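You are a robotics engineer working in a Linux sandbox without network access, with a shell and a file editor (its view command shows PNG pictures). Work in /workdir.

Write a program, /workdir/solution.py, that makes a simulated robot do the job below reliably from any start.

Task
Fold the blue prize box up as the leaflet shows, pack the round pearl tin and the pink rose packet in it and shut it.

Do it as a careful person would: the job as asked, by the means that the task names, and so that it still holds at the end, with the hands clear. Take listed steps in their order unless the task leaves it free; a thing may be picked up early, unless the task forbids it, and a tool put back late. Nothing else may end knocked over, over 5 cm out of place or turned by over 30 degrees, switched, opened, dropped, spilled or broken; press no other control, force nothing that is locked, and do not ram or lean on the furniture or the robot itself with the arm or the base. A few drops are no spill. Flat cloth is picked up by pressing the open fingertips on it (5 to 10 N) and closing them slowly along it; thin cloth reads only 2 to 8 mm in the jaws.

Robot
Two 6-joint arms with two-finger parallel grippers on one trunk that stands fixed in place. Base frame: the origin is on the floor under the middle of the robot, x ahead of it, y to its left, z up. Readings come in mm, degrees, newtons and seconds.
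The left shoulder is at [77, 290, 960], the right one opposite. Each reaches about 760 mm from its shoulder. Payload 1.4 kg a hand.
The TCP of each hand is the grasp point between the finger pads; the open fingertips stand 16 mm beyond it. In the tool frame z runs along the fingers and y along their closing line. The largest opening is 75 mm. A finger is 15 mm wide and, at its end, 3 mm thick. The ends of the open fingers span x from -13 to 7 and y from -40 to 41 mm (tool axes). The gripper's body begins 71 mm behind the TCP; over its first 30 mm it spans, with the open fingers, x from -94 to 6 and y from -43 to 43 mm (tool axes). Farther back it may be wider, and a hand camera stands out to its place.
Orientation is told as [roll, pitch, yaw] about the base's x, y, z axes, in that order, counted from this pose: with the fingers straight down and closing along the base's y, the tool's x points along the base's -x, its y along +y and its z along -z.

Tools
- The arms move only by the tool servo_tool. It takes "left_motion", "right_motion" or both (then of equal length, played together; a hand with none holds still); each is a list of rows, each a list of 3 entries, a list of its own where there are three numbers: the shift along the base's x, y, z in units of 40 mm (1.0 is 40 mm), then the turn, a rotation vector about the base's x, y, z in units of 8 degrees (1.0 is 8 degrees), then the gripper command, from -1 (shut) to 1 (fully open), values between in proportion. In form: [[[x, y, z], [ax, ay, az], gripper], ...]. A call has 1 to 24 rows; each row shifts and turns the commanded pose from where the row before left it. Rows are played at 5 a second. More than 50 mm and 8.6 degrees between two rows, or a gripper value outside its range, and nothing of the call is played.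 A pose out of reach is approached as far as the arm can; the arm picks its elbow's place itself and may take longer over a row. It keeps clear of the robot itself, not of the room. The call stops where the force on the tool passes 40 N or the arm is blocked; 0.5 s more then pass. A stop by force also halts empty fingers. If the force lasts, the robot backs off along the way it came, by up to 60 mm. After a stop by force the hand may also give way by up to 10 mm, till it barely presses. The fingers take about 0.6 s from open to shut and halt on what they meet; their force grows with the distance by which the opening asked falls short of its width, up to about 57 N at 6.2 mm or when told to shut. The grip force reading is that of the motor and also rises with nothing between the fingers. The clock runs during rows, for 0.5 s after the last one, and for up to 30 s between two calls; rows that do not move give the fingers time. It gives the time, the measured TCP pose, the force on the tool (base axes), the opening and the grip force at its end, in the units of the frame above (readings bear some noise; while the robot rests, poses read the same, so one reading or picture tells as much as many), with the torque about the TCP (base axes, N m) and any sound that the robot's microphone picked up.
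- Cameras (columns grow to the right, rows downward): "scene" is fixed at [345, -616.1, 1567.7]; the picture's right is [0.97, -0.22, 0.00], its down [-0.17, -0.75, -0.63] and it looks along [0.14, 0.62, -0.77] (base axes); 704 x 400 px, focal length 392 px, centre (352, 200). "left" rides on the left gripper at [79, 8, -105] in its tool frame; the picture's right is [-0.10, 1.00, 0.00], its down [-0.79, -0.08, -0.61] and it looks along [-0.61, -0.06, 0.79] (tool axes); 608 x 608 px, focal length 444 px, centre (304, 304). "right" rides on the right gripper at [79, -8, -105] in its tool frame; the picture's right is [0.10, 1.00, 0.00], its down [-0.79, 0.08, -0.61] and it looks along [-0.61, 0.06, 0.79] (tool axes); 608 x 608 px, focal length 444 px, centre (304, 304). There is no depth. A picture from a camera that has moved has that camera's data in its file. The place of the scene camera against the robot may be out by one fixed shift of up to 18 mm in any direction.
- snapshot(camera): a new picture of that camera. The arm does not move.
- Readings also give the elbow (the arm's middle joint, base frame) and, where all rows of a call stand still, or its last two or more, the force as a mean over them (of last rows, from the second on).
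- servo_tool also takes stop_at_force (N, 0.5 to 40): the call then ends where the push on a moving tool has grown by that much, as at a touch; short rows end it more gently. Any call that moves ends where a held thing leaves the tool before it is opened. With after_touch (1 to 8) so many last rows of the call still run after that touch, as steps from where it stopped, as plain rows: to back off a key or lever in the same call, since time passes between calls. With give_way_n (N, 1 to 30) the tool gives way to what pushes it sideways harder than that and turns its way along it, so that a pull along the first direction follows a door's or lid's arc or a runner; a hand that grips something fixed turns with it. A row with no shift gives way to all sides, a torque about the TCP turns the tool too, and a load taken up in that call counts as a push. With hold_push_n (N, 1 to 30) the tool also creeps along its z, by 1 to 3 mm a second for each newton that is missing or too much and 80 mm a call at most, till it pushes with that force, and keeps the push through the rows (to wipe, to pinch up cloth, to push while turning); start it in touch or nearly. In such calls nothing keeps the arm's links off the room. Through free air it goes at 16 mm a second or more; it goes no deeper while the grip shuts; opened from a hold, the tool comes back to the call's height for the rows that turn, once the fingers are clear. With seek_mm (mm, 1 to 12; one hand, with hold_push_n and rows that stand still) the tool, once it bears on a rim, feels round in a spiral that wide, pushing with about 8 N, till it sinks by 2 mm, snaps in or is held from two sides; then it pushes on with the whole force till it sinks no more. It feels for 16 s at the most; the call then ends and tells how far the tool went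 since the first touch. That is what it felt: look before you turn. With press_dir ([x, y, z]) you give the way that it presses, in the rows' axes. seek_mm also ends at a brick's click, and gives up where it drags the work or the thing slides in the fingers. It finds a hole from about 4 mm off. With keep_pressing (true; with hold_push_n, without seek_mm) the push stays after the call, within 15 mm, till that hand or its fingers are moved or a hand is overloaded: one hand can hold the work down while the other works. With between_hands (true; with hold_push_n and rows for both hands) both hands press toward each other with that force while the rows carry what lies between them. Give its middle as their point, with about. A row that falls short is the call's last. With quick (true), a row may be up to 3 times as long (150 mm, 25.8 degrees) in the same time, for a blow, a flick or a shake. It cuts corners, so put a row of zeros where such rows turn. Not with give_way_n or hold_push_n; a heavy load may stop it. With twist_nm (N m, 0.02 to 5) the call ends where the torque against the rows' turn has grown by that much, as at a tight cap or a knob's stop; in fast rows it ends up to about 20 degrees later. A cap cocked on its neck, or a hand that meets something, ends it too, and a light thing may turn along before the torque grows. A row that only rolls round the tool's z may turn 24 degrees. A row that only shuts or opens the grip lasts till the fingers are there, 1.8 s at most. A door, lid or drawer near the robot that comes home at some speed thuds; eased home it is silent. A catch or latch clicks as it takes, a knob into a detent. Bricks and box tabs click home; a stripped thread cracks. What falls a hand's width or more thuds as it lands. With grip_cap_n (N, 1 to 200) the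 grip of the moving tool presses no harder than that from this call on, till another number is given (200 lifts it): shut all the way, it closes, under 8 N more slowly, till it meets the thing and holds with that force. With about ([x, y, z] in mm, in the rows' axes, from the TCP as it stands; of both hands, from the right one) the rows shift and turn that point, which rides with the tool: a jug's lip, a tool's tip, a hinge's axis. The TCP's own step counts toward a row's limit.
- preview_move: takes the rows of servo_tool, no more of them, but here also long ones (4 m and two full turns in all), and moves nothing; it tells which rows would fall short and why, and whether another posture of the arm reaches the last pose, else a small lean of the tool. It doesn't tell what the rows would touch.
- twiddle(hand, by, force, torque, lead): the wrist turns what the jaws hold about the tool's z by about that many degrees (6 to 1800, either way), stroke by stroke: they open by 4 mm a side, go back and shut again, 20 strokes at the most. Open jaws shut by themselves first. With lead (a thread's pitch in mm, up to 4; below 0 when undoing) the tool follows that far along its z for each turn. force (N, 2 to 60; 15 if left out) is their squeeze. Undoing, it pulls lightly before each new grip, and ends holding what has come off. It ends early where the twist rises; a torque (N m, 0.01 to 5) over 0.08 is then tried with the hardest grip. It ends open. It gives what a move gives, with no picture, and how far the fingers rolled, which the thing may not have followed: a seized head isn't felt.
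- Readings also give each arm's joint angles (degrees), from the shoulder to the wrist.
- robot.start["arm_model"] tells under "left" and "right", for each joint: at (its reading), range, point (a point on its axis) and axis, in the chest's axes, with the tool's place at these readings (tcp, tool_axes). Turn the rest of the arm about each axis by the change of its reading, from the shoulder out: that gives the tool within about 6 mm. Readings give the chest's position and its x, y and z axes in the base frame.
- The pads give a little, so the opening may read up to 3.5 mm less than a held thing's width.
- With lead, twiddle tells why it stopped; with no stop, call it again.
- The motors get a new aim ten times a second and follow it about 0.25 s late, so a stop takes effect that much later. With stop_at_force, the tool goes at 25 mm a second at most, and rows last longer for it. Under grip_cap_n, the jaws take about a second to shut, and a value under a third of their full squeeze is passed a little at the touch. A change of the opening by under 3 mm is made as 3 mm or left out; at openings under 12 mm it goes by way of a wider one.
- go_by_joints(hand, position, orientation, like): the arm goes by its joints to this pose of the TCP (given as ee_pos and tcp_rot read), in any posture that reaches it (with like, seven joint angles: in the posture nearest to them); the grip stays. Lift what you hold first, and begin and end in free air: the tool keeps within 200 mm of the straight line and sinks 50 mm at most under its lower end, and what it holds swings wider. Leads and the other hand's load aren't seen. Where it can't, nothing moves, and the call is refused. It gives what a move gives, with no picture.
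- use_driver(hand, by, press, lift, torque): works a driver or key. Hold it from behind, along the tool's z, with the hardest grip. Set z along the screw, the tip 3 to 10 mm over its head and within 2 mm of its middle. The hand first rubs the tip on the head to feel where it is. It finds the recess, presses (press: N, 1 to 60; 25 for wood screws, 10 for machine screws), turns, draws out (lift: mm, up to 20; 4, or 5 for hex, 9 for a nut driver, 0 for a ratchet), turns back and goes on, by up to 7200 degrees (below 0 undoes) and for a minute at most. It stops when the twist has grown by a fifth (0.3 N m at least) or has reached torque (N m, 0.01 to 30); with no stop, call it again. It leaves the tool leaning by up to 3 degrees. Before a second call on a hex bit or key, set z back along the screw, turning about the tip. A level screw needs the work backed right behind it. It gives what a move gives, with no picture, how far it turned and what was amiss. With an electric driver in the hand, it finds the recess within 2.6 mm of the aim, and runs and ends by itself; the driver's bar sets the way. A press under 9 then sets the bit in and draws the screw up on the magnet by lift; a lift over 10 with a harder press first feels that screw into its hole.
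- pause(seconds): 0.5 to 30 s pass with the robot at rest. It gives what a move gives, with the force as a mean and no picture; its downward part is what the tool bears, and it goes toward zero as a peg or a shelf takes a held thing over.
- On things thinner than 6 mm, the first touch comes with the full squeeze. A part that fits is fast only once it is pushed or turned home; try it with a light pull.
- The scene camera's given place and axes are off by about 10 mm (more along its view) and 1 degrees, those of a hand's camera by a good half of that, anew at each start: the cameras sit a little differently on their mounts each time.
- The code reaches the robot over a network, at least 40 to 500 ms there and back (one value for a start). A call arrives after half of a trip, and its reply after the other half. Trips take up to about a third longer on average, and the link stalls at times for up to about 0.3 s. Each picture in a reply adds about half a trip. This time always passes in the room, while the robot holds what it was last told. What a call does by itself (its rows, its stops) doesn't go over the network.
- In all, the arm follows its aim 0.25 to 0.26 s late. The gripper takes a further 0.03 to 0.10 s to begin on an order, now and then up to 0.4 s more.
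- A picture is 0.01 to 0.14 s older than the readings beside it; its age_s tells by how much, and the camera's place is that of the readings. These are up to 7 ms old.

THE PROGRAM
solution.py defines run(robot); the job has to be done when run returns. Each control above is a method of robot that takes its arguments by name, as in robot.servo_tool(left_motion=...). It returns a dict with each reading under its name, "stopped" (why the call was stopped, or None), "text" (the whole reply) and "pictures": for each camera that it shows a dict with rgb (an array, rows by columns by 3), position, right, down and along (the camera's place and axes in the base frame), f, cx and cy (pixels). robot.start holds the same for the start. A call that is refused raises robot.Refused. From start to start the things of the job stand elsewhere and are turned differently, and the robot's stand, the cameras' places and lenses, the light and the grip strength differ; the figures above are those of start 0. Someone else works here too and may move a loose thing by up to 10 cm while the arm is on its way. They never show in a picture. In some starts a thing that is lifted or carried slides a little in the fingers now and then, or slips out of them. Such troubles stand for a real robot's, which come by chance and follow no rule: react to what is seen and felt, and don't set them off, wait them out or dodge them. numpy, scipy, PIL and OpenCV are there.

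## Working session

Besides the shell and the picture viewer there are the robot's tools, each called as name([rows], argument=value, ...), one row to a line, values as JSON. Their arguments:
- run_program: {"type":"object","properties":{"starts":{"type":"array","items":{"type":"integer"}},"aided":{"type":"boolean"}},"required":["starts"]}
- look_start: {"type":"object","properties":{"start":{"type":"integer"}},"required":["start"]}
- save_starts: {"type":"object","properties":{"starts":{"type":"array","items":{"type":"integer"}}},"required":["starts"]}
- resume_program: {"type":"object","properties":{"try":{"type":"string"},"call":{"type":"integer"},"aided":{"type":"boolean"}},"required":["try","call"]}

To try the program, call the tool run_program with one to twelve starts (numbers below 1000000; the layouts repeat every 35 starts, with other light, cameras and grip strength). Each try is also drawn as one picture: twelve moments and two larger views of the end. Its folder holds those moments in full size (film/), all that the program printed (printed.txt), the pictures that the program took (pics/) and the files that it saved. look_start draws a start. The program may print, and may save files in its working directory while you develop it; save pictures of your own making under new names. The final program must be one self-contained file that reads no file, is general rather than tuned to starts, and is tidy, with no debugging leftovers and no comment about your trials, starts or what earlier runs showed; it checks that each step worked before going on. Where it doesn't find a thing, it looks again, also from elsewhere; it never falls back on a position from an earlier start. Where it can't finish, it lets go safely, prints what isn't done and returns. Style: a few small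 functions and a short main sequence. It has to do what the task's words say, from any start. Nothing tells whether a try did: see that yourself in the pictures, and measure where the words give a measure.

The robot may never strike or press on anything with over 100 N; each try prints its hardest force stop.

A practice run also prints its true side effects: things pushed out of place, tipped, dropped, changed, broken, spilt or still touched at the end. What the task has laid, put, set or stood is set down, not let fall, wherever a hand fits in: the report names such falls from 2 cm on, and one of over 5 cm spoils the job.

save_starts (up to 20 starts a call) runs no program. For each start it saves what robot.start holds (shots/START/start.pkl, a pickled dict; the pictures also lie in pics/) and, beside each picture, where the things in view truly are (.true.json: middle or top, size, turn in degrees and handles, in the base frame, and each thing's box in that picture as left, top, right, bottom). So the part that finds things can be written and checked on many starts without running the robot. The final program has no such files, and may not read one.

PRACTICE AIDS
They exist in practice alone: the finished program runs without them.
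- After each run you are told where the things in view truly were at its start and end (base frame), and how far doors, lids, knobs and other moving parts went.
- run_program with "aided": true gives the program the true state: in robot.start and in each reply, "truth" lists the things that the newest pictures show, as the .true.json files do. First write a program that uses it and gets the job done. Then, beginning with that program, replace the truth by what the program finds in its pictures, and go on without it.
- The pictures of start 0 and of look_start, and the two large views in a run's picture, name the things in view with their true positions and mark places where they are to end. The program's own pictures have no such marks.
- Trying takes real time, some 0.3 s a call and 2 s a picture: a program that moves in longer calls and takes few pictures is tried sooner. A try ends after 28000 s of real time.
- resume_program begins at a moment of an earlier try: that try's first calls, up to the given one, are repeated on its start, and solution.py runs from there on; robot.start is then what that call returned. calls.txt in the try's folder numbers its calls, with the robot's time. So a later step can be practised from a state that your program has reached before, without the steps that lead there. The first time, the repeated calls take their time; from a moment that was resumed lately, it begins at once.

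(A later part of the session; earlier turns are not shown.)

```bash
cd /workdir && cat src/c_vision.py src/d_model.py src/h_look.py
```

```text
# ---------------------------------------------------------------- pictures

class View:
    """A pinhole camera at a known pose."""

    def __init__(self, picture, position, axes):
        self.position, self.axes = position, axes
        self.focal, self.centre = picture["f"], vec(picture["cx"], picture["cy"])

    def local(self, points):
        return (points - self.position) @ self.axes

    def pixels(self, points):
        local = self.local(points)
        return local[..., :2] / np.maximum(local[..., 2:], 1.0) * self.focal + self.centre

    def rays(self, pixels):
        return unit(np.c_[(pixels - self.centre) / self.focal, np.ones(len(pixels))] @ self.axes.T)


def given_pose(picture):
    axes = np.array([picture["right"], picture["down"], picture["along"]]).T
    return np.array(picture["position"], float), Rotation.from_matrix(axes).as_matrix()


def camera_mount(start, hand):
    """The pose of a hand's camera in the tool frame, as the robot gives it."""
    (position, axes), tool = given_pose(start["pictures"][hand]), tool_axes(*start[hand + "_tcp_rot"])
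    return tool.T @ (position - start[hand + "_ee_pos"]), tool.T @ axes


def sample(image, pixels):
    pixels = (np.asarray(pixels) - 0.5).astype(np.float32)
    if pixels.ndim == 2:
        return sample(image, pixels[None] + 0.5)[0] if len(pixels) else np.zeros((0,) + image.shape[2:])
    return cv2.remap(image, pixels, None, cv2.INTER_LINEAR, borderMode=cv2.BORDER_REPLICATE)


def smooth(picture, sigma=0.9):
    return cv2.GaussianBlur(picture["rgb"].astype(np.float32), (0, 0), sigma)


def tint_of(rgb):
    """Red and blue against green, which is much the same in light and shade."""
    logs = np.log(rgb + 4)
    return logs[..., ::2] - logs[..., 1:2]


def wood_tint(picture):
    """The tint that a camera gives the table, from a picture that shows much of it."""
    rgb = smooth(picture).reshape(-1, 3)
    tints = tint_of(rgb[rgb[:, 0] > np.median(rgb[:, 0])])
    warmth = tints[:, 0] - tints[:, 1]
    return np.median(tints[warmth > np.percentile(warmth, 95) - 0.22], axis=0)


def ridge_points(image, least):
    """Places and uphill directions of the steps in a one-channel image."""
    gx, gy = cv2.Sobel(image, -1, 1, 0) / 8, cv2.Sobel(image, -1, 0, 1) / 8
    slope = np.hypot(gx, gy)
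    found = cv2.Canny((gx * 16).astype(np.int16), (gy * 16).astype(np.int16), 16 * least, 24 * least, L2gradient=True)
    v, u = np.nonzero(np.pad(found[3:-3, 3:-3], 3))
    v, u = v[::len(v) // 30000 + 1], u[::len(v) // 30000 + 1]
    pixels, normals = np.c_[u, v] + 0.5, unit(np.c_[gx[v, u], gy[v, u]])
    before, at, after = sample(slope, pixels - normals), slope[v, u], sample(slope, pixels + normals)
    peak = np.clip(0.5 * (before - after) / np.minimum(before - 2 * at + after, -1e-3), -1, 1)
    return pixels + normals * peak[:, None], normals


def gripper_mask(picture, view, opening):
    """The pixels that a hand hides from its own camera, whose view is given in the tool frame."""
    finger = vec((6, 0, 16), (-3, 0, 16), (6, 3, 16), (6, 0, -71), (6, 26, -71), (-85, 0, -71), (-85, 26, -71))
    parts = [(finger + Y * opening / 2) * (1, side, 1) for side in (1, -1)] + [grid((-94, 6), (-200, 200), (-57, -110))]
    mask = np.zeros(picture["rgb"].shape[:2], np.uint8)
    for corners in parts:
        cv2.fillConvexPoly(mask, cv2.convexHull(view.pixels(corners).astype(np.int32)), 1)
    return np.pad(cv2.dilate(mask, np.ones((17, 17), np.uint8))[4:-4, 4:-4], 4, constant_values=1) > 0


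WOOD, BLUE, PINK, PALE, HIDDEN = range(5)
TINTS = np.float32([(0, 0), (-0.57, 0.68), (0.12, 0.45), (-0.16, 0.3)])     # as against that of the wood


class Shot:
    """A hand camera's picture, with the kind of surface at each pixel and the places where blue card ends.
    Small blue patches are taken for the leaflet's drawings."""

    def __init__(self, hand, picture, wood, hidden):
        self.hand, self.picture = hand, picture
        rgb = smooth(picture)
        unlike = np.linalg.norm((tint_of(rgb) - wood)[:, :, None] - TINTS, axis=-1)
        self.kinds = np.where(hidden, HIDDEN, np.argmin(unlike * (1.5, 1, 1, 1), axis=-1)).astype(np.uint8)
        pixels, normals = ridge_points(rgb[..., 0] - 0.6 * rgb[..., 2], 1.5)
        inside = np.min([sample(unlike[..., BLUE], pixels - k * normals) for k in (2.5, 5, 8)], axis=0)
        outside = np.max([sample(unlike[..., BLUE], pixels + k * normals) for k in (1, 2.5)], axis=0)
        _, patches, sizes, _ = cv2.connectedComponentsWithStats(np.uint8(self.kinds == BLUE))
        specks = sizes[:, cv2.CC_STAT_AREA] < 0.12 * np.max(sizes[1:, cv2.CC_STAT_AREA], initial=0)
        drawn = sample(np.float32(specks[patches] | hidden), pixels - 3 * normals) > 0.5
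        keep = (inside < 0.25) & (outside > np.maximum(inside + 0.15, 0.25)) & ~drawn
        self.edges, self.normals = pixels[keep], normals[keep]

    def kind_at(self, pixels):
        cells = np.clip(pixels, 0, np.subtract(self.kinds.shape[::-1], 1)).astype(int)
        return self.kinds[cells[..., 1], cells[..., 0]]

    def nearest_edges(self, pixels, normals, lever):
        """For each expected bit of edge, the nearest seen one that faces the same way, and how far off it is."""
        seen = np.r_[np.c_[self.edges, self.normals * lever], [[1e4] * 4]]
        gaps, nearest = cKDTree(seen).query(np.c_[pixels, normals * lever])
        return seen[nearest, :2], gaps


def card_depths(eye, rays, turns, shifts):
    """How far each ray goes till it meets the folded card."""
    depths = np.full(len(rays), np.inf)
    for k, (frame, shift) in enumerate(zip(turns, shifts)):
        start, ways = (eye - shift) @ frame, rays @ frame
        for height in (0, CARD):
            lengths = (height - start[2]) / (ways[:, 2] + 1e-12)
            hit = (lengths > 0) & (panel_at(start + lengths[:, None] * ways) == k)
            depths[hit] = np.minimum(depths, lengths)[hit]
    return depths


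def expected_edges(shot, view, angles):
    """The edge samples at which blue should end in a view, against the background or against a raw cut edge:
    indices, pixels, outward directions and lengths."""
    turns, shifts = fold(angles)[:2]
    frames = turns[EDGE_PANEL]
    points = np.einsum("nij,nj->ni", frames, EDGE_POINT) + shifts[EDGE_PANEL]
    steps = np.einsum("nij,nj->ni", frames, EDGE_STEP)
    cut, face = unit(np.cross(steps, frames[:, :, 2])), frames[:, :, 2] * np.sign(EDGE_POINT[:, 2:] - 1)
    sight, pixels = view.position - points, view.pixels(points)
    cut_shows, face_shows = np.sum(sight * cut, axis=1) > 0, np.sum(sight * face, axis=1) > 0
    along = view.pixels(points + steps) - pixels
    normals = unit(along)[:, ::-1] * (1, -1)
    widths = np.sum((view.pixels(points - CARD * face) - pixels) * normals, axis=1)
    outward = np.sign(np.sum((view.pixels(points + cut + face) - pixels) * normals, axis=1))
    outward = np.where(cut_shows & face_shows, np.sign(widths), outward)
    index = np.flatnonzero((cut_shows | face_shows) & (shot.kind_at(pixels) != HIDDEN))
    beyond = pixels[index] + (2.5 * outward[:, None] * normals)[index]
    depths = card_depths(view.position, view.rays(beyond), turns, shifts)
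    outline = np.isinf(depths) & (cut_shows != face_shows)[index]
    raw = (EDGE_IS_CUT & cut_shows & (np.abs(widths) > 1.3) & (points[:, 2] > 12))[index] & np.isfinite(depths)
    raw[raw] = card_depths(view.position, -sight[index[raw]], turns, shifts) > 0.992
    normals = normals[index] * np.where(outline, outward[index], np.sign(widths[index]))[:, None]
    index = index[outline | raw]
    return index, pixels[index], normals[outline | raw], np.linalg.norm(along[index], axis=1)


def find_fingertip(picture, view, side, opening, reach=48):
    """How far a finger's end is from where a view in the tool frame expects it (pixels), and how clear it is."""
    corners = vec((6, 6.6, -4), (6, 2.4, 15), (6, 1.6, 16), (6, 0, 16), (-3, 0, 16), (-23, 0, -4))
    corners = view.pixels((corners + Y * opening / 2) * (1, side, 1))
    shade = np.log(smooth(picture) + 8)
    gx, gy = cv2.Sobel(shade, -1, 1, 0) / 8, cv2.Sobel(shade, -1, 0, 1) / 8
    shifts = np.stack(np.meshgrid(*[np.arange(-reach, reach, 0.5)] * 2), axis=-1)
    scores = []
    for a, b in zip(corners, corners[1:]):
        normal = unit(b - a)[::-1] * (1, -1)
        for point in np.linspace(a, b, int(np.linalg.norm(b - a) / 3) + 4)[1:-1]:
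            step = sample(gx, shifts + point) * normal[0] + sample(gy, shifts + point) * normal[1]
            along = sample(gx, shifts + point) * normal[1] - sample(gy, shifts + point) * normal[0]
            excess = np.maximum(np.linalg.norm(step, axis=-1) - np.linalg.norm(along, axis=-1), 0)
            scores.append(np.sqrt(excess))
    score = np.mean(scores, axis=0)
    best = np.unravel_index(np.argmax(score), score.shape)
    return shifts[best], score[best]


# ---------------------------------------------------------------- what is where

PLAY = 0.15         # how far the joints stray from their usual faults in any one picture
BOX_POSE = [0, 1, 5]


class World:
    """A Kalman estimate of the arms' faults, the cameras' mounts, the box's pose and its crease angles."""

    def __init__(self):
        spreads = {"box": [15, 15, 0.3, 0.05, 0.05, 3], "creases": [0.05] * (len(NAMES) - 1)}
        for hand in HANDS:
            spreads.update({hand: ARM_SPREAD, hand + " camera": [6, 4.5, 6] + [0.6] * 3, hand + " play": [PLAY] * 6})
        ends = np.cumsum([len(spread) for spread in spreads.values()])
        self.part = {name: np.arange(end - len(spread), end) for (name, spread), end in zip(spreads.items(), ends)}
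        self.state = np.zeros(ends[-1])
        self.state[2] = TABLE
        self.cover = np.diag(np.concatenate(list(spreads.values())) ** 2.0)
        self.mounts, self.locked = {}, []

    def __getitem__(self, name):
        return self.state[self.part[name]]

    def reset(self, index, values, spreads):
        """Replaces a part of the estimate by a fresh guess."""
        self.state[index] = values
        self.cover[index, :] = self.cover[:, index] = 0
        self.cover[index, index] = np.square(spreads)

    def loosen(self, shift):
        """Allows for the box having shifted by about this much, and its started creases having settled."""
        self.cover[BOX_POSE, BOX_POSE] += np.square([shift, shift, shift / 3])
        started = self.part["creases"][(self["creases"] > 3) & ~np.isin(NAMES[1:], self.locked)]
        self.cover[started, started] += (shift / 3) ** 2

    def expect(self, crease, angle, spread):
        if crease not in self.locked:
            self.reset(self.part["creases"][NAMES.index(crease) - 1], angle, spread)

    def lock(self, angles):
        for crease, angle in angles.items():
            self.expect(crease, angle, 0.05)
            self.locked.append(crease)

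    def angle(self, crease):
        return self["creases"][NAMES.index(crease) - 1]

    def box(self):
        pose = self["box"]
        return pose[:3], turn([pose[3], pose[4], 0]) @ turn(Z * pose[5])

    def true_pose(self, hand, position, axes):
        error = fault_effects(hand, position, axes) @ self[hand]
        return position + error[:3], turn(error[3:]) @ axes

    def read_pose(self, hand, position, axes):
        """What the arm reads when its TCP is truly at this pose."""
        error = fault_effects(hand, position, axes) @ self[hand]
        error = fault_effects(hand, position - error[:3], turn(-error[3:]) @ axes) @ self[hand]
        return position - error[:3], turn(-error[3:]) @ axes

    def camera(self, shot):
        """A shot's true view in the base frame, and how the state shifts and turns it (6 rows)."""
        hand, (position, axes) = shot.hand, given_pose(shot.picture)
        (offset, tilt), mount = self.mounts[hand], self[hand + " camera"]
        tool = axes @ tilt.T
        tcp = position - tool @ offset
        faults, effects = fault_effects(hand, tcp, tool), np.zeros((6, len(self.state)))
        error = faults @ self[hand] + faults[:, :6] @ self[hand + " play"]
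        tool = turn(error[3:]) @ tool
        lever = tool @ (offset + mount[:3])
        faults[:3] += np.radians(np.cross(faults[3:].T, lever)).T
        effects[:, self.part[hand]], effects[:, self.part[hand + " play"]] = faults, faults[:, :6]
        effects[:, self.part[hand + " camera"]] = np.kron(np.eye(2), tool)
        return View(shot.picture, tcp + error[:3] + lever, tool @ turn(mount[3:]) @ tilt), effects

    def box_view(self, shot):
        view, (origin, frame) = self.camera(shot)[0], self.box()
        return View(shot.picture, frame.T @ (view.position - origin), frame.T @ view.axes)

    def tool_view(self, hand, picture):
        (offset, tilt), mount = self.mounts[hand], self[hand + " camera"]
        return View(picture, offset + mount[:3], turn(mount[3:]) @ tilt)

    def solve(self, prior, misses, slopes, weights):
        """One Gauss-Newton step from the state so far; gives the covariance that goes with it."""
        weighted = slopes.T * weights
        cover = np.linalg.solve(np.eye(len(prior)) + self.cover @ weighted @ slopes, self.cover)
        self.state = prior - cover @ weighted @ (misses + slopes @ (prior - self.state))
        return (cover + cover.T) / 2

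    def see_fingers(self, hand, picture, opening):
        """Finds how a hand's camera sits on its mount from its own open fingers."""
        (offset, tilt), prior = self.mounts[hand], self.state.copy()
        nominal = View(picture, offset, tilt)
        shifts, scores = zip(*[find_fingertip(picture, nominal, side, opening) for side in (1, -1)])
        if min(scores) < 0.3 or np.linalg.norm(shifts[0] - shifts[1]) > 45:
            return False
        ends = np.array([vec(3, side * (opening / 2 + 1), 9) for side in (1, -1)])
        seen = nominal.pixels(ends) + shifts
        for _ in range(3):
            view = self.tool_view(hand, picture)
            slopes = np.zeros((4, len(prior)))
            twice = np.repeat(ends, 2, axis=0)
            pulls = pixel_slopes(view, twice, np.tile(np.eye(2), (2, 1)))
            slopes[:, self.part[hand + " camera"]] = -twist_slopes(pulls, twice - view.position)
            cover = self.solve(prior, (view.pixels(ends) - seen).ravel(), slopes, np.ones(4))
        self.cover = cover
        return True

    def edge_misses(self, shot, index, pixels, normals):
        """How far the edge samples lie beyond the pixels matched to them, and how the state changes that."""
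        view, effects = self.camera(shot)
        (origin, frame), (turns, shifts, directions, hinges) = self.box(), fold(self["creases"])
        panels = EDGE_PANEL[index]
        local = np.einsum("nij,nj->ni", turns[panels], EDGE_POINT[index]) + shifts[panels]
        points = local @ frame.T + origin
        pulls = pixel_slopes(view, points, normals)
        slopes = -twist_slopes(pulls, points - view.position) @ effects
        slopes[:, self.part["box"]] = twist_slopes(pulls, points - origin)
        swings = np.radians(np.cross(directions, local[:, None] - hinges))
        slopes[:, self.part["creases"]] = np.einsum("nki,ni->nk", swings, pulls @ frame) * CARRIED_BY[panels]
        return np.sum((view.pixels(points) - pixels) * normals, axis=1), slopes

    def matches(self, shot, scale):
        """The edges expected in a shot: misses, slopes, weights, panels, lengths and whether they are seen."""
        index, pixels, normals, lengths = expected_edges(shot, self.box_view(shot), self["creases"])
        seen, gaps = shot.nearest_edges(pixels, normals, 5 + 3 * scale)
        misses, slopes = self.edge_misses(shot, index, seen, normals)
        weights = lengths / 16 / (1 + (gaps / (2 * scale + 1.5)) ** 4) / (scale ** 2 + misses ** 2)
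        inside, outside = (shot.kind_at(pixels + step * normals) == BLUE for step in (-3.5, 3.5))
        return misses, slopes, weights, EDGE_PANEL[index], lengths, (gaps < 3) | (inside & ~outside)

    def fit(self, shots, scales=(20, 12, 8, 5, 3, 2, 1, 1)):
        """Fits the estimate to the card's edges in one shot from each hand, or from one of them.
        Gives for each panel the length of edge that is expected and the length that is seen."""
        for shot in shots:
            self.reset(self.part[shot.hand + " play"], 0, PLAY)
        prior = self.state.copy()
        for scale in scales:
            *terms, panels, lengths, seen = map(np.concatenate, zip(*[self.matches(shot, scale) for shot in shots]))
            cover = self.solve(prior, *terms)
        self.cover = cover
        return np.bincount(panels, lengths, len(NAMES)), np.bincount(panels, lengths * seen, len(NAMES))

    def search(self, shots, thing, pose, reach, yaws, step=12, table=None):
        """The pose (x, y, yaw) near this one at which a thing's points show the surfaces that they should,
        and its score, which is about 1 for one clear sighting."""
        (points, rewards), views = thing, [self.camera(shot)[0] for shot in shots]
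        for _ in range(3):
            places = grid(*[np.arange(-way, way + 0.1, step) for way in reach], [TABLE]) + (*pose[:2], 0)
            scores = np.zeros((len(yaws), len(places)))
            for (k, yaw), (shot, view) in product(enumerate(yaws), zip(shots, views)):
                kinds = shot.kind_at(view.pixels(places[:, None] + points @ turn(Z * (pose[2] + yaw)).T))
                scores[k] += np.maximum(rewards[range(len(points)), kinds].mean(axis=1), 0) ** 3
            scores *= table.room(places) > 10 if table else 1
            k, place = np.unravel_index(np.argmax(scores), scores.shape)
            pose, reach, step = vec(*places[place, :2], pose[2] + yaws[k]), (step, step), step / 3
            yaws = np.linspace(-1, 1, 7) * (yaws[1] - yaws[0]) if len(yaws) > 1 else [0]
        return pose, np.cbrt(np.max(scores))

    def search_box(self, shots, reach):
        """Puts the box where its shape covers the most blue and the least table."""
        points = card_points(self["creases"])[::9]
        box = points, np.tile(vec(-1, 1, -0.3, -0.3, 0), (len(points), 1))
        self.reset(BOX_POSE, self.search(shots, box, self.state[BOX_POSE], reach, range(-48, 49, 12), 20)[0], (15, 15, 4))


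def pixel_slopes(view, points, normals):
    """How far the points' pixels move along the normals for a shift of the points."""
    local = view.local(points)
    along = -np.sum(normals * local[:, :2], axis=1) / local[:, 2]
    return np.c_[normals, along] * (view.focal / local[:, 2:]) @ view.axes.T


def twist_slopes(pulls, levers):
    return np.c_[pulls, np.radians(np.cross(levers, pulls))]


# ---------------------------------------------------------------- looking

HIGH_LOOKOUTS = (290, 330, 230, 0, -4, -5), (350, 270, 270, 0, -24, 0), PARKED
LOW_LOOKOUTS = (400, 150, 150, -10, 0, -40), (400, 110, 110, -25, 0, 10), (340, 140, 90, 0, -10, -80)
SPARE_LOOKOUTS = (330, 170, 260, 0, -15, -35), (450, 300, 230, 0, -22, -80)
WIDE_SCALES = 45, 30, 20, 14, 10, 7, 5, 3, 2, 1, 1


def shots_from(rig, pose, calibrate=False):
    park(rig, pose)
    return [rig.shot(hand, calibrate) for hand in HANDS]


def share_seen(expected, seen):
    return (seen.sum() + 20) / (expected.sum() + 40)


def first_guess(world, pairs):
    """How well the flat box fits these pairs of shots, and the fitted world."""
    guesses = []
    for first, yaw in product(range(len(pairs)), (0, 180)):
        guess = deepcopy(world)
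        guess.reset(BOX_POSE, (420, 0, yaw), 0)
        guess.search_box(sum(pairs, []), (180, 320))
        lengths = [guess.fit(pair, WIDE_SCALES) for pair in reversed(pairs[first:] + pairs[:first])]
        guesses.append((share_seen(*np.sum(lengths, axis=0)), guess))
        if guesses[-1][0] > 0.9:
            break
    return max(guesses, key=lambda guess: guess[0])


def survey(rig):
    """Finds the flat box, and from it how the arms and cameras are out of true. Gives the shots taken."""
    lookouts = HIGH_LOOKOUTS
    for least in (0.85, 0.85, 0.75, 0.7):
        pairs = [shots_from(rig, pose, calibrate=True) for pose in lookouts]
        share, world = first_guess(rig.world, pairs)
        DEBUG(None, 'step', 'survey %.2f' % share)
        if share < least:
            lookouts = HIGH_LOOKOUTS + LOW_LOOKOUTS[:1]
        elif world["box"][5] > 90:
            rig.robot, rig.world = Mirrored(rig.robot), World()
        else:
            rig.world = world
            return sum(pairs + [look(rig, pose=pose) for pose in LOW_LOOKOUTS], [])
    raise Failed("the flat box is not to be seen")


def recognise(world, shots, changes):
    """How well the box fits shots taken after a step that was to bring creases to these angles, and the fitted
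    world. The step may have come off wholly, partly or not at all, and the box may be somewhere else."""
    guesses = []
    for moved, done in product((False, True), (1, 0, 0.65, 0.3) if changes else [1]):
        guess = deepcopy(world)
        guess.loosen(6)
        for crease, angle in changes.items():
            way = angle - world.angle(crease)
            guess.expect(crease, angle - (1 - done) * way, 4 + 0.1 * abs(way))
        if moved:
            guess.search_box(shots, (140, 140))
        lengths = np.array(guess.fit(shots))
        changed = [NAMES.index(crease) for crease in changes or NAMES]
        guesses.append(((share_seen(*lengths) + share_seen(*lengths[:, changed])) / 2, guess))
        if guesses[-1][0] > 0.85:
            break
    return max(guesses, key=lambda guess: guess[0])


def look(rig, changes=(), pose=PARKED):
    """Brings the estimate of the box up to date, from elsewhere if need be. Gives the shots taken."""
    for place in (pose, *SPARE_LOOKOUTS):
        shots = shots_from(rig, place)
        share, world = recognise(rig.world, shots, dict(changes))
        DEBUG(rig, 'look', (share, world))
        if share > 0.65:
            rig.world = world
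            return shots
    raise Failed("the box is not to be made out")


def still_there(rig, hands):
    """Whether the hands that hover over the box see it where it was."""
    world = deepcopy(rig.world)
    world.loosen(0.5)
    expected, seen = world.fit([rig.shot(hand) for hand in hands], (12, 8, 5, 3, 2, 1, 1))
    DEBUG(rig, 'glance', (share_seen(expected, seen), world, expected.sum()))
    if share_seen(expected, seen) > 0.7:
        rig.world = world
    return share_seen(expected, seen) > 0.5 or expected.sum() < 300


class Table:
    """The clear part of the table: its near edge, and for each y how far it reaches till the leaflet or its end."""

    def __init__(self, world, shots):
        xs, ys = np.arange(100, 900, 4), np.arange(-800, 800, 4)
        cells, votes = grid(xs, ys, [TABLE]), np.zeros((len(xs) * len(ys), HIDDEN + 1))
        for shot in shots:
            view = world.camera(shot)[0]
            nearness = np.linalg.norm(cells - view.position, axis=1) ** -4
            votes[range(len(cells)), shot.kind_at(view.pixels(cells))] += nearness
        votes[:, HIDDEN] = 1200.0 ** -4
        origin, frame = world.box()
        card = np.uint8(panel_at((cells - origin) @ frame) >= 0).reshape(len(xs), -1)
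        kinds = np.where(cv2.dilate(card, np.ones((5, 5))), HIDDEN, np.argmax(votes, axis=1).reshape(card.shape))
        wood = np.select([kinds == WOOD, np.isin(kinds, (BLUE, PALE))], [1, -1])
        near = np.argmin(np.cumsum(wood[xs < 420][:, np.abs(ys) < 250].sum(axis=1)))
        across = np.cumsum(wood[near:near + 60].sum(axis=0))
        own = slice(np.argmin(across[ys < 0]) + 1, np.sum(ys < 0) + np.argmax(across[ys >= 0]))
        blocked = cv2.morphologyEx(np.uint8(wood[near + 40:, own] < 0), cv2.MORPH_OPEN, np.ones((17, 17)))
        blocked[-1] = 1
        self.edge, self.ys, self.ends = xs[near] + 2, ys[own], xs[near + 40 + np.argmax(blocked, axis=0)]

    def room(self, points):
        """How far points lie inside the table's sides and the leaflet."""
        return np.min([np.interp(points[..., 1], self.ys, self.ends) - points[..., 0],
                       points[..., 1] - self.ys[0], self.ys[-1] - points[..., 1]], axis=0)

    def obstacles(self):
        """Points on the leaflet, which leans back, and on whatever may stand beside the table."""
        slope = [(end + 0.7 * height, y, TABLE + height) for y, end in zip(self.ys[::2], self.ends[::2])
                 for height in range(0, 270, 8)]
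        return np.r_[slope, grid(range(200, 900, 15), self.ys[[0, -1]] + (-20, 20), TABLE + np.arange(0, 210, 15))]


class Gift:
    """How a thing to be packed looks: points, with what each kind of surface is worth there.
    The set named contrast tells it from its surroundings, the one named solid places it exactly."""
    HEIGHT = 20

    def __init__(self, outline, colours, yaws):
        self.outline, self.yaws, self.radius = outline, np.array(yaws), np.linalg.norm(outline, axis=1).max()
        on = [self.ring(size, 0, level) for size, level in ((0.92, 0), (0.92, 1), (0.5, 1))]
        beside = [self.ring(1, gap, level) for gap, level in ((5, 0), (5, 1), (20, 0.5))]
        self.contrast = np.concatenate(on + beside), np.repeat([colours, -vec(*colours)], 3 * len(outline), axis=0)
        points = np.concatenate([self.ring(area ** 0.5, 0, k % 3 != 1) for k, area in enumerate(np.linspace(1, 0.1, 18))])
        self.solid = points, np.tile(colours, (len(points), 1))

    def ring(self, size, gap, level):
        return np.insert(self.outline * size + unit(self.outline) * gap, 2, level * self.HEIGHT, axis=1)


ROUND = np.array([25 * turn(Z * angle)[:2, 0] for angle in range(0, 360, 30)])
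OBLONG = np.array([spot for spot in grid(np.linspace(-45, 45, 5), (-22.5, 0, 22.5)) if spot[1] or abs(spot[0]) == 45])
GIFTS = {"pearl tin": Gift(ROUND, (-1, -1, -1, 1, 0), [0]),
         "rose packet": Gift(OBLONG, (-1, -1, 1, 0.5, 0), range(-90, 90, 30))}
```

```bash
cd /workdir && cat src/i_jobs.py src/j_pack.py; cat dev/lab.py dev/stub.py dev/x_roll.py dev/points.txt; for f in B L S R F; do echo "-- $f"; cat dev/$f; done
```

```text
# ---------------------------------------------------------------- the leaflet's steps, each as a choice of jobs

ENDS = {"far": 1, "near": -1}
FRONT = ["front", "rim", "inner", "far front ear", "near front ear"]


def swing(crease, start, top, lift):
    """Steps that fold a panel past its place and hold it there, since it springs back by two fifths."""
    angles = np.linspace(start, top, int((top - start) / 18) + 2)[1:]
    lifts = np.interp(angles, (50, 100, 150), (lift, 3.2, 4)) * np.minimum((angles - start) / max(start / 1.5, 1), 1)
    steps = [({crease: angle}, force, np.interp(angle, (25, 55, 90), (6.5, 4, 0)), 3) for angle, force in zip(angles, lifts)]
    return [({crease: start}, 0, np.interp(start, (30, 80), (5, 0)), 3)] + steps + [(*steps[-1][:3], 25)]


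def way_to_place(rig):
    """The shifts and turns that take the box to its place in three stages."""
    origin, frame = rig.world.box()
    shift, yaw = (vec(*rig.place[:2], origin[2]) - origin) @ frame, rig.place[2] - rig.world["box"][5]
    return [(shift * share, turn(Z * yaw * share)) for share in (1 / 3, 2 / 3, 1)]


def sliding(rig):
    """Drags the card to its place under two fingers, which press where the table bears it."""
    (origin, frame), card = rig.world.box(), raised_card(rig.world["creases"])

    def dragging(hand, ys):
        spots = grid(ys, (-20, 5, 30, 55), [2])[:, (1, 0, 2)]
        spot = spots[np.argmax(np.minimum((origin + spots @ frame.T)[:, 0], max(rig.table.edge + 35, 300)))]
        stops = [shift + spin @ spot for shift, spin in way_to_place(rig)]
        pull = 2.5 * unit(stops[-1] - spot) * min(np.linalg.norm(stops[-1] - spot) / 10, 1) - 5 * Z

        def route(axes):
            return [Aim(spot + 4 * Z, axes), Aim(spot, axes, push=-5 * Z)] + [Aim(stop, axes, 0, pull, 2) for stop in stops]
        return route, pressing(spot, hand, None)[1], card
    return [{"left": dragging("left", [110] * int(rig.world.angle("front") < 5) + [30]), "right": dragging("right", (-230, -160))}]


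def carrying(rig):
    """Takes the tray to its place by its front wall."""
    return [{"left": (*handling((0, 78), way_to_place(rig)), raised_card(rig.world["creases"], without=FRONT))}]


def side_tilt(world, end):
    """Starts a side's crease: the side is held on the table while the card is lifted by the opposite one."""
    flip, side, other = ENDS[end], end + " side", "near side" if end == "far" else "far side"
    bent = world.angle(other)
    steps = [({side: angle, other: bent + give}, *rest) for angle, give, *rest in (
        (0, 0, 0, 6, 3), (3, 1, 0.7, 6, 2), (8, 2, 1.1, 6, 2), (14, 3, 1.3, 6, 1), (22, 3, 1.3, 5.5, 2), (34, 4, 1.3, 5, 2),
        (46, 4, 1.4, 4.5, 2), (46, 4, 1.4, 4.5, 7), (30, 3, 0.8, 4, 3), (15, 1, 0.4, 3, 3))]
    return [fold_job(world, roles, partial(sweeping, opening=opening), other,
                     (-139.4 * flip, 30 * HANDS[roles[0]]), steps, (105 * flip, 15 * HANDS[roles[1]]), 12, side)
            for roles, opening in product(ROLES, (0, 75) if bent > 8 else [75])]


def side_fold(world, end, depth):
    side = end + " side"
    return [fold_job(world, roles, partial(sweeping, depth=depth, opening=opening), side,
                     (139.4 * ENDS[end], 40 * HANDS[roles[0]]), swing(side, world.angle(side), 140, 3.8),
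                     (0, 20 * HANDS[roles[1]]), 16) for roles, opening in product(ROLES, (0, 75))]


def ear_fold(world, ear):
    side, (_, way, _) = PANELS[ear][:2]
    flip, roles, start = ENDS[ear.split()[0]], ROLES[int(way < 0)], world.angle(ear)
    steps = [({ear: angle, side: 85}, 1.5, 0, 3) for angle in np.linspace(start, 150, 6)[1:]]
    steps = [({ear: start}, 0, 0, 3)] + steps + [(steps[-1][0], 1.3, 0, 20)]
    return [fold_job(world, roles, partial(swinging, hand=roles[0]), ear, (137.5 * flip, 117 * way), steps,
                     (93.5 * flip, -50 * way), 6, holding=clamping)]


def front_roll(world):
    start = max(world.angle("front"), 11)
    if world.angle("rim") + world.angle("inner") > 35:
        stroke, panel, spot, holding = rolling_again, "front", 115, partial(clamping, lean=0)
        steps = [({"front": angle}, lift, 0, 4) for angle, lift in np.linspace((start, 0.5), (90, 5), 4)]
    else:
        stroke, panel, spot, holding = rolling, "inner", 182.4, lifting
        steps = [(start, 0, 0, 4, 3), (start - 3, 5, 1.5, 5, 3), (start, 6, 2.2, 5.5, 3)] + [step for step in (
            (26, 8.5, 3.2, 5.5, 4), (45, 8.5, 3, 4, 3), (62, 8, 2.5, 2, 3), (76, 8, 2.3, 0, 3)) if step[0] > start]
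        steps = [({"front": front, "rim": give, "inner": give}, *rest) for front, give, *rest in steps]
    return [fold_job(world, ROLES[0], stroke, panel, (0, spot), steps, (94 * flip, -35), 12, holding=holding)
            for flip in (1, -1)]


def rim_press(world):
    """Presses the rolled front wall's tabs into their slots."""
    def route(axes):
        return [Aim((0, 77, 58), axes), Aim((0, 77, 51), axes, push=-5 * Z, rows=4),
                Aim((0, 77, 51), axes, push=-16 * Z, rows=4), Aim((0, 77, 51), axes, push=-16 * Z, rows=4)]
    return [{"left": (route, stances(-Y, (0, 10), SIDEWAYS[:3], [0]), raised_card(world["creases"], without=FRONT))}]


def wing_tilt(world, end):
    """Starts a wing's crease: the wing is held on the table while the box is tipped onto it."""
    flip, wing = ENDS[end], end + " wing"

    def tipping(top):
        angles = 0, 17, 34, top, top, 34, 24, 15, 8, 0
        return handling((0, 78), [about(vec(90 * flip, 0, 1.3), Y * flip * angle) for angle in angles], 15, (51 - top) / 3)
    press, choices = pressing((105 * flip, -215), "right", -12 * Z)
    card = np.concatenate([raised_card(with_angles(world["creases"], {wing: angle}), wing) for angle in (0, 22, 45)])
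    return [{"left": (*tipping(top), raised_card(world["creases"], without=FRONT)),
             "right": (lambda axes: press(axes)[:1] + press(axes), choices, card)} for top in (51, 45)]


def wing_fold(world, end, depth):
    flip, wing = ENDS[end], end + " wing"
    return [fold_job(world, ROLES[1], partial(sweeping, depth=depth, opening=opening), wing, (126.9 * flip, -205),
                     swing(wing, world.angle(wing), 156 + world.angle(wing) / 12, 4.6), (offset * flip, -170), 11)
            for opening, offset in ((0, 10), (75, 0))]


def back_tilt(world):
    """Starts the back wall's crease by tipping the tray onto it, which leaves the lid raised off the table."""
    moves = [about(vec(0, -HALF_Y, 1.3), X * angle) for angle in (15, 30, 45, 45, 30, 15, 5, 0)]
    return [{"left": (*handling((HALF_X * flip, -10), moves, 15), raised_card(world["creases"], without=[end + " side"]))}
            for end, flip in ENDS.items()]


def flap_fold(world):
    start = max(world.angle("flap"), 28)
    steps = [({"flap": start}, 0, 0, 3)] * 2 + [({"flap": start}, 4.2, 4, 3)] + swing("flap", start, 122, 4.2)[1:]
    steps = [({**angles, "back": 0, "lid": 0}, *rest) for angles, *rest in steps]
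    return [fold_job(world, ROLES[1], partial(sweeping, depth=16, rising=0.15, backs=(35, 28, 42)), "flap", (0, -322.7),
                     steps, (0, -205), 13, holding=rocking)]


def back_fold(world):
    """Stands the back wall up and starts the lid's crease, while the front wall is held."""
    back, lid = world.angle("back"), world.angle("lid")
    steps = [(back, lid, 0, 0, 3)] + [(angle, lid + give, 1, 0.8, 4)
                                      for angle, give in ((25, 4), (45, 8), (65, 10), (85, 12)) if angle > back + 5]
    steps += [(90, 22, 1.5, 0.3, 4), (90, 32, 1.6, 0.3, 4), (90, 32, 1.6, 0.3, 15), (75, 26, 0.5, 0, 4), (52, 18, 0, 0, 4)]

    def holding(axes):
        place = Aim((0, 78, 26), axes, 40)
        return [place, place.but(opening=0, rows=5), place.but(opening=0, push=-3 * Z)]
    return lid_job(world, partial(sweeping, depth=22, rising=0.25, backs=(35, 28, 42), inset=70), -282.7, steps,
                   holding, stances(-Y, [0], SIDEWAYS[:5], (90, -90)))


def lid_shut(world):
    """Lowers the lid against a stop at the front wall, which then tucks the flap in."""
    start = vec(world.angle("back"), world.angle("lid"), 0, 0)
    steps = [(*step, 4) for step in np.linspace(start, (90, max(55, start[1] + 3), 2, 0), 5)] + [
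        (90, 64, 2.7, 0, 4), (90, 70, 2.7, 0, 4), (90, 70, 2.2, 0, 1), (90, 70, 2.2, 0, 1), (90, 70, 2.6, -0.6, 1),
        (90, 70, 4, -2.4, 1), (90, 75, 4.1, -2.7, 4), (90, 80, 3.9, -3, 4), (90, 81, 3.4, 0, 1), (90, 85, 5, 0, 4),
        (90, 88, 5, 0, 4)]

    def tucking(axes):
        stop = Aim((0, 88, 36), axes, 70, -0.1 * Z)
        return [stop.but(10 * Y, push=0 * Z)] + [stop] * 8 + [Aim((0, y, z), axes, 70, -push * Z, rows) for y, z, push, rows in (
            (108, 40, 0, 1), (108, 86, 0, 1), (85, 78, 0.1, 4), (68, 72, 0.1, 5), (70, 61, 0.1, 1), (72, 58, 0.1, 1),
            (100, 60, 0, 1))]
    return lid_job(world, spanning, -192, steps, tucking, stances(-Y, (25, 32, 18), [0], [0]))


def lid_job(world, stroke, spot, steps, route, choices):
    """A job in which the right hand moves back wall and lid, and the left one works at the front wall."""
    steps = [({"back": back, "lid": lid}, *rest) for back, lid, *rest in steps]
    job = fold_job(world, ROLES[1], stroke, "lid", (0, spot), steps, (0, 0), 0)
    return [{**job, "left": (route, choices, raised_card(world["creases"], without=FRONT + ["flap"]))}]


# ---------------------------------------------------------------- the tin and the packet

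INSIDE = vec(-82, -72), vec(82, 66)         # corners of the floor that wings and flap leave free
IN_BOX = {"pearl tin": [(42, 25), (-42, 25), (45, -30), (-45, -30)],
          "rose packet": [(-8, -32, 0), (-30, -10, 135), (-38, -3, 90), (8, -32, 0), (38, -3, 90), (0, 28, 0)]}


def outline_of(gift, pose):
    return GIFTS[gift].ring(1, 0, 1) @ turn(Z * pose[2]).T + (*pose[:2], TABLE)


def find_gift(rig, gift, shots):
    """Where a gift lies, as these shots show it or more from other places."""
    looks, middle = GIFTS[gift], vec(480, np.mean(rig.table.ys), 0)
    for place in (None, *HIGH_LOOKOUTS[:2], *SPARE_LOOKOUTS):
        shots = shots + shots_from(rig, place) if place else shots
        pose, score = rig.world.search(shots, looks.contrast, middle, (276, 456), looks.yaws, table=rig.table)
        DEBUG(rig, 'gift', (gift, pose, score))
        if score > 0.69:
            return pose
    if score < 0.5:
        raise Failed(f"the {gift} is not to be seen")
    return pose


def gift_below(rig, gift, hand, pose):
    """Where exactly a gift lies, if the hand that hovers over this pose sees it there."""
    looks, shots = GIFTS[gift], [rig.shot(hand)]
    pose, score = rig.world.search(shots, looks.contrast, pose, (24, 24), looks.yaws / 8, 6)
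    pose = rig.world.search(shots, looks.solid, pose, (18, 18), looks.yaws / 15, 6)[0]
    DEBUG(rig, 'gift', (gift, pose, score))
    return pose if score > 0.55 else None


def is_packed(rig, gift):
    origin, frame = rig.world.box()
    outline = ((outline_of(gift, rig.gifts[gift]) - origin) @ frame)[:, :2]
    return np.all((outline > INSIDE[0]) & (outline < INSIDE[1]))


def moving_gift(rig, gift, hand, target, spin, cost):
    """The job of taking a gift to a place in the base frame, turned by spin."""
    (origin, frame), pose = rig.world.box(), rig.gifts[gift]
    start, end = (vec((*pose[:2], TABLE), (*target, TABLE)) - origin) @ frame
    others = [(outline_of(name, place) - origin) @ frame for name, place in rig.gifts.items() if name != gift]
    card = np.concatenate([raised_card(rig.world["creases"]), *others])
    shares = np.linspace(0, 1, 11)
    gaps = cdist(card[:, :2], (start + np.outer(shares, end - start))[:, :2]) - GIFTS[gift].radius - 15
    heights = np.max(card[:, 2:] - 2 * np.maximum(gaps, 0), axis=0, initial=0) + 15

    def route(axes):
        low = Aim(start + Z * (4 + 37 * abs(axes[2, 1]) + 4 * abs(axes[2, 0])), axes, 75)
        shut = low.but(opening=0, rows=6)
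        way = [shut.but((end - start) * share + height * Z, axes=turn(Z * spin * share) @ axes)
               for share, height in zip(shares, heights)]
        down = way[-1].but((CARD - 2 - heights[-1]) * Z, rows=3)
        return [low.but(-55 * axes[:, 2]), low.but(rows=4), shut, *way, down.but(7 * Z), down, down.but(opening=64, rows=4),
                down.but(55 * Z, opening=64), above(down.but(55 * Z, opening=64), np.max(card[:, 2]) + 5)]
    inward = unit((arm_root(hand) - origin - frame @ start) * (1, 1, 0)) @ frame
    lengthwise = turn(Z * pose[2])[:, 0] @ frame
    aheads = [turn(Z * yaw) @ inward for yaw in (0, 40, -40)] if gift == "pearl tin" else [lengthwise, -lengthwise]
    choices = [(cost + extra + (axes[2, 1] * 8) ** 2, axes) for ahead in aheads
               for extra, axes in stances(ahead, (0, 12, -12, -24, -36), (0, 7, -7, 13, -13), [0])]
    return {hand: (route, choices, card)}


def move_gift(rig, gift, targets):
    """One try at taking a gift to the first of these targets (x, y and maybe yaw) that suits a hand."""
    pose = rig.gifts[gift]
    for target, hand in product(targets, sorted(HANDS, key=lambda hand: -HANDS[hand] * pose[1])):
        spins = (target[2] - pose[2]) % 180 - vec(0, 180) if len(target) > 2 else (0, 40, -40)
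        with suppress(Failed):
            path = plan(rig, *[moving_gift(rig, gift, hand, target[:2], spin, (spin / 90) ** 2) for spin in spins])[hand]
            break
    else:
        raise Failed(f"the hands cannot get at the {gift}")
    rig.go(hand, *path[:APPROACH], pace=40, rest=1)
    seen = gift_below(rig, gift, hand, pose)
    if seen is not None:
        shift = vec(*(seen - pose)[:2], 0) @ rig.world.box()[1]
        rig.go(hand, *[aim.but(shift, rows=aim.rows) for aim in path[APPROACH + 1:APPROACH + 4]], grip_cap_n=20)
        DEBUG(rig, hand, 'grip', {})
        if not (36 < rig.state(hand).opening < 58 and rig.go(hand, *path[APPROACH + 4:-3])):
            let_go(rig, {hand: 75})
        seen = gift_below(rig, gift, hand, vec(*target, 0)[:3])
    rig.go(hand, above(rig.in_box(rig.aim[hand]), path[-1].tip[2]), grip_cap_n=200)
    shots = look(rig)
    rig.gifts[gift] = find_gift(rig, gift, shots) if seen is None else seen


def pack(rig, gift):
    origin, frame = rig.world.box()
    targets = [(*(origin + frame @ vec(x, y, 0))[:2], *np.add(yaw, rig.world["box"][5])) for x, y, *yaw in IN_BOX[gift]]
    others = np.concatenate([outline_of(name, pose) for name, pose in rig.gifts.items() if name != gift])
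    move_gift(rig, gift, [target for target in targets if cdist(outline_of(gift, (*target, 0)), others).min() > 9])


def working_zone(rig, first=0):
    """Points that the card covers now, on its way to where it is folded and there; the first poses are left out."""
    pulled_in = np.maximum(rig.place, (rig.table.edge + BORNE, 0, 0))
    stops = rig.world.state[BOX_POSE], rig.place, pulled_in, pulled_in + 20 * Y, rig.place + 20 * Y
    poses = [pose for start, end in zip(stops, stops[1:]) for pose in np.linspace(start, end, 4)][first:]
    return cKDTree(np.concatenate([FACE_POINT @ turn(Z * yaw).T + (x, y, TABLE + 18) for x, y, yaw in poses]))


def is_aside(rig, gift):
    return working_zone(rig, first=1).query(outline_of(gift, rig.gifts[gift]))[0].min() > 18


def put_aside(rig, gift):
    pose, radius = rig.gifts[gift], GIFTS[gift].radius
    spots = grid(np.arange(max(rig.table.edge + radius + 20, 280), 620, 15), rig.table.ys[::4], [TABLE + 20])
    others = [(*place[:2], TABLE) for name, place in rig.gifts.items() if name != gift]
    spare = np.min([rig.table.room(spots) - 20, working_zone(rig).query(spots)[0] - 35, cdist(spots, others)[:, 0] - 90], axis=0)
    reach = cdist(spots[:, :2], [arm_root(hand)[:2] for hand in HANDS]).min(axis=1)
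    costs = np.linalg.norm(spots[:, :2] - pose[:2], axis=1) + 3 * np.maximum(reach - 480, 0) + 30 * np.maximum(radius - spare, 0)
    move_gift(rig, gift, spots[np.argsort(costs)[:24:4], :2])


from core import *
LOG=open('log.txt','w')
def log(*a): print(*[np.round(x,1) if isinstance(x,(np.ndarray,float)) else x for x in a],file=LOG,flush=True)
TN={'front':'front wall','rim':'wall top','inner':'inner wall','back':'back wall','lid':'lid','flap':'lid flap'}
SH={n:''.join(w[0] for w in n.split()).upper() if ' ' in n else n for n in NAMES}
RIG=[]
_init=Rig.__init__
def _i(s,robot): RIG[:]=[s]; _init(s,robot)
Rig.__init__=_i
def slim(r): return {k:v for k,v in r.items() if k not in('pictures','truth')}
class Spy:
    """wraps the robot: counts calls, keeps truth and pictures"""
    def __init__(s,robot): s.r=robot; s.start=robot.start; s.Refused=robot.Refused; s.n=0; s.T={}; s.note(robot.start); Spy.me=s; s.t0=time.time()
    def note(s,r):
        for t in r.get('truth',[]): s.T[t['name']]=t
        s.seen={t['name'] for t in r.get('truth',[])}
    def __getattr__(s,name):
        def call(**k):
            r=getattr(s.r,name)(**k); s.n+=1; s.note(r); g=RIG[0]
            if name=='snapshot':
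                with open('rec.pkl','ab') as f: pickle.dump(dict(cam=k['camera'],n=s.n,pic=r['pictures'][k['camera']],truth=dict(s.T),seen=s.seen,mirrored=isinstance(g.robot,Mirrored),rig={k:v for k,v in g.__dict__.items() if k not in('robot','reading')},reading=slim(g.reading)),f)
            elif name=='preview_move':
                if 'fall short' in r['text']: log('   ?',r['text'].replace(' hand would fall short','').replace('the arm would meet ','').split('; short')[0][:90])
            else:
                for h in HANDS:
                    F=np.linalg.norm(r[h+'_wrist_force'])
                    if F>30: log('   F',s.n,h,np.round(r[h+'_wrist_force']))
                extra=[l.replace('out of reach, approached as far as the arm can','OOR') for l in r['text'].split('\n') if not any(l.startswith(x) for x in('stops so far','time_s','left_','right_','chest','left joints','right joints'))]
                if extra: log('   !',s.n,extra)
            return r
        return call
def true_angles(T,seen=None):
    mir=abs(T['blue prize box']['yaw'])<90; out={}
    for n in NAMES[1:]:
        t=TN.get(n) or n.replace('far','right' if mir else 'left').replace('near ','left ' if mir else 'right ').replace('wing','lid wing')
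        t='blue prize box '+t
        if t in (seen if seen is not None else T): out[n]=T[t]['now']
    return out
def true_box(T):
    b=T['blue prize box']; mir=abs(b['yaw'])<90
    return vec(b['centre'][0],-b['centre'][1],-b['yaw']) if mir else vec(b['centre'][0],b['centre'][1],b['yaw']%360-180)
def true_item(T,k):
    m=-1 if abs(T['blue prize box']['yaw'])<90 else 1; t=T.get({'tin':'round pearl tin','packet':'pink rose packet'}[k])
    return vec(t['centre'][0],m*t['centre'][1],m*t['yaw']) if t else vec(0,0,0)*np.nan
LAST={}
def show(rig,hand=None,tag=''):
    spy=Spy.me; a=[spy.n,tag]
    for h in ([hand] if isinstance(hand,str) else hand or []):
        st=rig.state(h); a+=[h[0]+'(%.0f,%.0f,%.0f)'%tuple(st.tip)]+(['o',st.opening] if abs(st.opening-rig.aim[h].opening)>2 else [])
    if 'blue prize box' in spy.T:
        b=spy.T['blue prize box']; now={SH[k]:v for k,v in true_angles(spy.T).items()}; now.update(zip(('x','y','yaw'),true_box(spy.T)),tilt=b['tilt'])
            if abs(v-(LAST.get(k,0) if hand else 0))>1.6: a.append(f'{k}={v:.0f}'); LAST[k]=v
    log(*a)
def rpy(R):
    z=-R[:,2]; return f"lean({np.degrees(np.arcsin(z[0])):.0f},{np.degrees(np.arcsin(z[1])):.0f}) yaw {np.degrees(np.arctan2(-R[1,0],-R[0,0])):.0f}"
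def told(paths): log('plan',*[h[0]+' '+rpy(p[5].axes) for h,p in paths.items()]); return paths
VERB=[]
def hook(rig,kind,a,paths=None):
    spy=Spy.me; T=spy.T; aided='blue prize box' in T
    if kind=='step': log('==',spy.n,a,'t=%d'%RIG[0].reading['time_s'])
    elif kind=='look':
        w=a[1]; A=true_angles(T,spy.seen) if aided else {}; p=w.state[BOX_POSE]
        log('look',spy.n,'%.2f'%a[0],'(%.0f,%.0f,%.0f)'%tuple(p),'e(%.0f,%.0f,%.1f)'%tuple(p-true_box(T)) if aided else '',*[f'{SH[k]}={w.angle(k):.0f}'+(f'/{A[k]:.0f}' if k in A else '') for k in NAMES[1:] if abs(w.angle(k)-rig.world.angle(k))>2.5 or abs(w.angle(k)-A.get(k,w.angle(k)))>3])
    elif kind=='glance':
        old=rig.world; d=[rig.state(h).tip for h in HANDS]; rig.world=a[1]; d=[rig.state(h).tip-t for h,t in zip(HANDS,d)]; rig.world=old
        log(' glance',spy.n,'%.2f'%a[0],int(a[2]),*['(%.1f,%.1f,%.1f)'%tuple(x) for x in d])
    elif kind=='gift':
        e=a[1]-true_item(T,a[0].split()[1]) if aided else vec(0,0,0); log('gift',spy.n,a[0].split()[1],'%.2f'%a[2],'(%.0f,%.0f,%.0f)'%tuple(a[1]),'e(%.0f,%.0f,%.0f)'%(*e[:2],(e[2]+90)%180-90))
    else: show(rig,[kind]+[h for h in paths if h!=kind],'. '+a)
HOOK.append(hook)
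import core
_plan=core.plan
def plan(rig,*jobs):
    t=time.time(); P=_plan(rig,*jobs); log(' plan %.0fs'%(time.time()-t),*[h[0]+' '+rpy(p[5].axes)+' o%d'%p[5].opening for h,p in P.items()]); return P
core.plan=plan
def play(g,steps):
    try:
        for s in steps:
            s(g)
            if s is prepare: log('table',g.table.edge,g.table.ys[[0,-1]],g.table.ends.min())
        log('DONE')
    except Failed as e: log('FAILED',e)
    show(g); log('real %.0f s'%(time.time()-Spy.me.t0))
def rundir(run): return '/workdir/runs/'+run if os.path.isdir('/workdir/runs/'+run) else sorted(glob.glob('/workdir/runs/'+('' if run=='-' else run)+'*'))[-1]
def records(run):
    with open(rundir(run)+'/rec.pkl','rb') as f:
        while True:
            try: r=pickle.load(f)
            except EOFError: return
            if r.get('mirrored'): r['cam']=OTHER[r['cam']]; r['pic']=Mirrored.__new__(Mirrored).flipped('',r['pic'])
            yield r
def resume(robot,run,n):
    """rebuilds the rig from the picture record of call n"""
    r=next(r for r in records(run) if r['n']==n); spy=Spy(robot); rig=Rig.__new__(Rig); rig.__dict__.update(r['rig']); RIG[:]=[rig]
    spy.T={**r['truth'],**spy.T}; rig.robot=Mirrored(spy) if r['mirrored'] else spy; rig.reading=r['reading']; spy.n=n
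    return rig
def auto_resume(robot):
    """finds the record that fits robot.start among the points listed in dev/points.txt"""
    t=robot.start['time_s']; best=None
    for line in open('/workdir/dev/points.txt'):
        run,n=line.split(); r=next(r for r in records(run) if r['n']==int(n)); rd=r['reading']
        d=abs(rd['time_s']-t)+abs(rd['right_ee_pos' if r['mirrored'] else 'left_ee_pos'][2]-robot.start['left_ee_pos'][2])
        if best is None or d<best[0]: best=d,run,int(n)
    log('resume',*best); return resume(robot,*best[1:])
_resume=resume
def resume(*a):
    g=_resume(*a); g.world.__dict__.setdefault('locked',[]); g.__dict__.setdefault('heard','')
    pass
    return g
_look=core.look
def look(rig,changes=(),pose=PARKED):
    rig._changes=dict(changes); return _look(rig,changes,pose)
core.look=look
def shots_at(run,n,C={}):
    by=C.get(run) or C.setdefault(run,{r['n']:r for r in records(run)}); q=by[n]['rig']; w=q['world']
    return [Shot(r['cam'],r['pic'],q['wood'][r['cam']],gripper_mask(r['pic'],w.tool_view(r['cam'],r['pic']),r['reading'][r['cam']+'_opening'])) for r in (by[m] for m in (n-1,n) if m in by)],by[n]
def rig_at(run,n):
    r=shots_at(run,n)[1]; g=Rig.__new__(Rig); g.__dict__.update(copy.deepcopy(r['rig'])); g.reading=r['reading']; g.objection=lambda *a:''; return g
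import sys; sys.path.insert(0,'/workdir/dev')
from lab import *
def run(robot):
    play(Rig(Spy(robot)),STEPS)
import sys; sys.path.insert(0,'/workdir/dev')
from lab import *
def fine(rig,kind,a,paths=None):
    if kind=='left': A=true_angles(Spy.me.T); log('     ~',*['%s %.1f'%(SH[k],A[k]) for k in TRAY])
HOOK.append(fine)
def run(robot):
    g=auto_resume(robot); look(g,g._changes); play(g,[roll_front])
077_start1 224
077_start3 205
077_start6 181
077_start8 202
-- B
#!/bin/bash
# B run: one line per start with the steps tried
cd /workdir
for d in $(ls -d runs/${1}*); do echo "## ${d#runs/}: $(grep '^==\|^FAILED\|^DONE\|click\|passed its\|Error\|^table' $d/log.txt | uniq | sed 's/^== [0-9]* //; s/ t=[0-9]*//; s/folding the //; s/.*click.*/CLICK/; s/.*passed its limit at \([0-9]*\).*/STOP\1/; s/moving the box/mv/; s/far /F/; s/near /N/; s/front ear/FE/; s/back ear/BE/; s/side/S/; s/wing/W/; s/rolling the front wall/roll/; s/packing the [a-z]* /pack-/; s/putting the [a-z]* \([a-z]*\) aS/aside-\1/; s/table \([0-9]*\).*/E\1/' | tr '\n' ',') $(tail -2 $d/log.txt | tr '\n' ' ')"; done
-- L
#!/bin/bash
# L run [all]: short log; with a second argument "from,to" the full lines of those calls
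cd /workdir
for d in $([ -d runs/$1 ] && echo runs/$1 || ls -d runs/${1}*); do echo "#### $d"
if [ -z "$2" ]; then grep -v '^[0-9]* \. ' $d/log.txt | grep -v "${V:-^ plan\|^ glance}"; else awk -v a=${2%,*} -v b=${2#*,} '{n=($1+0>0)?$1:(($2+0>0&&$1!="plan")?$2:n)} n>=a&&n<=b' $d/log.txt; fi | sed 's/unseen.*//; s/\.0,/,/g; s/  */ /g; s/ x([^)]*)//; s/folding the //' | cut -c1-200 | awk '/^==/{printf "%s ",$0;next}1'; done
-- S
#!/bin/bash
# S run 'pattern' [nth]: the lines of one step
grep -v '^ *?\|^ glance' /workdir/runs/$1/log.txt | awk -v p="$2" -v n=${3:-1} '/^==/&&$0~p{k++} k==n{print} k==n&&/^look/{exit}' | sed 's/ x([^)]*)//; s/ o 2.[0-9]//; s/; the commanded.*//; s/^[0-9]* \. //' | cut -c1-130
-- R
#!/bin/bash
# R run: the roll from step 12 on
bash /workdir/dev/S $1 'rolling' ${2:-1} | awk -v f=${3:-13} 'NR<=2||$1+0>=f||/look|!/' | sed 's/ d([^)]*)//; s/ r([^)]*)//; s/ [FN]FE=[0-9\/]*//g'
-- F
#!/bin/bash
grep -v '^ *?\|glance' /workdir/runs/${1:-$(ls /workdir/runs | tail -1)}/log.txt | sed 's/ x([^)]*)//; s/ d([^)]*)//; s/ r([^)]*).*//; s/^[0-9]* \. //; s/; the comm.*//' | awk '/^[0-9]+ m/{if($1>='${2:-12}'){printf "%s",$0;p=1}else p=0;next} /~/{if(p)print;next}1' | sed 's/  */ /g' | cut -c1-150
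```

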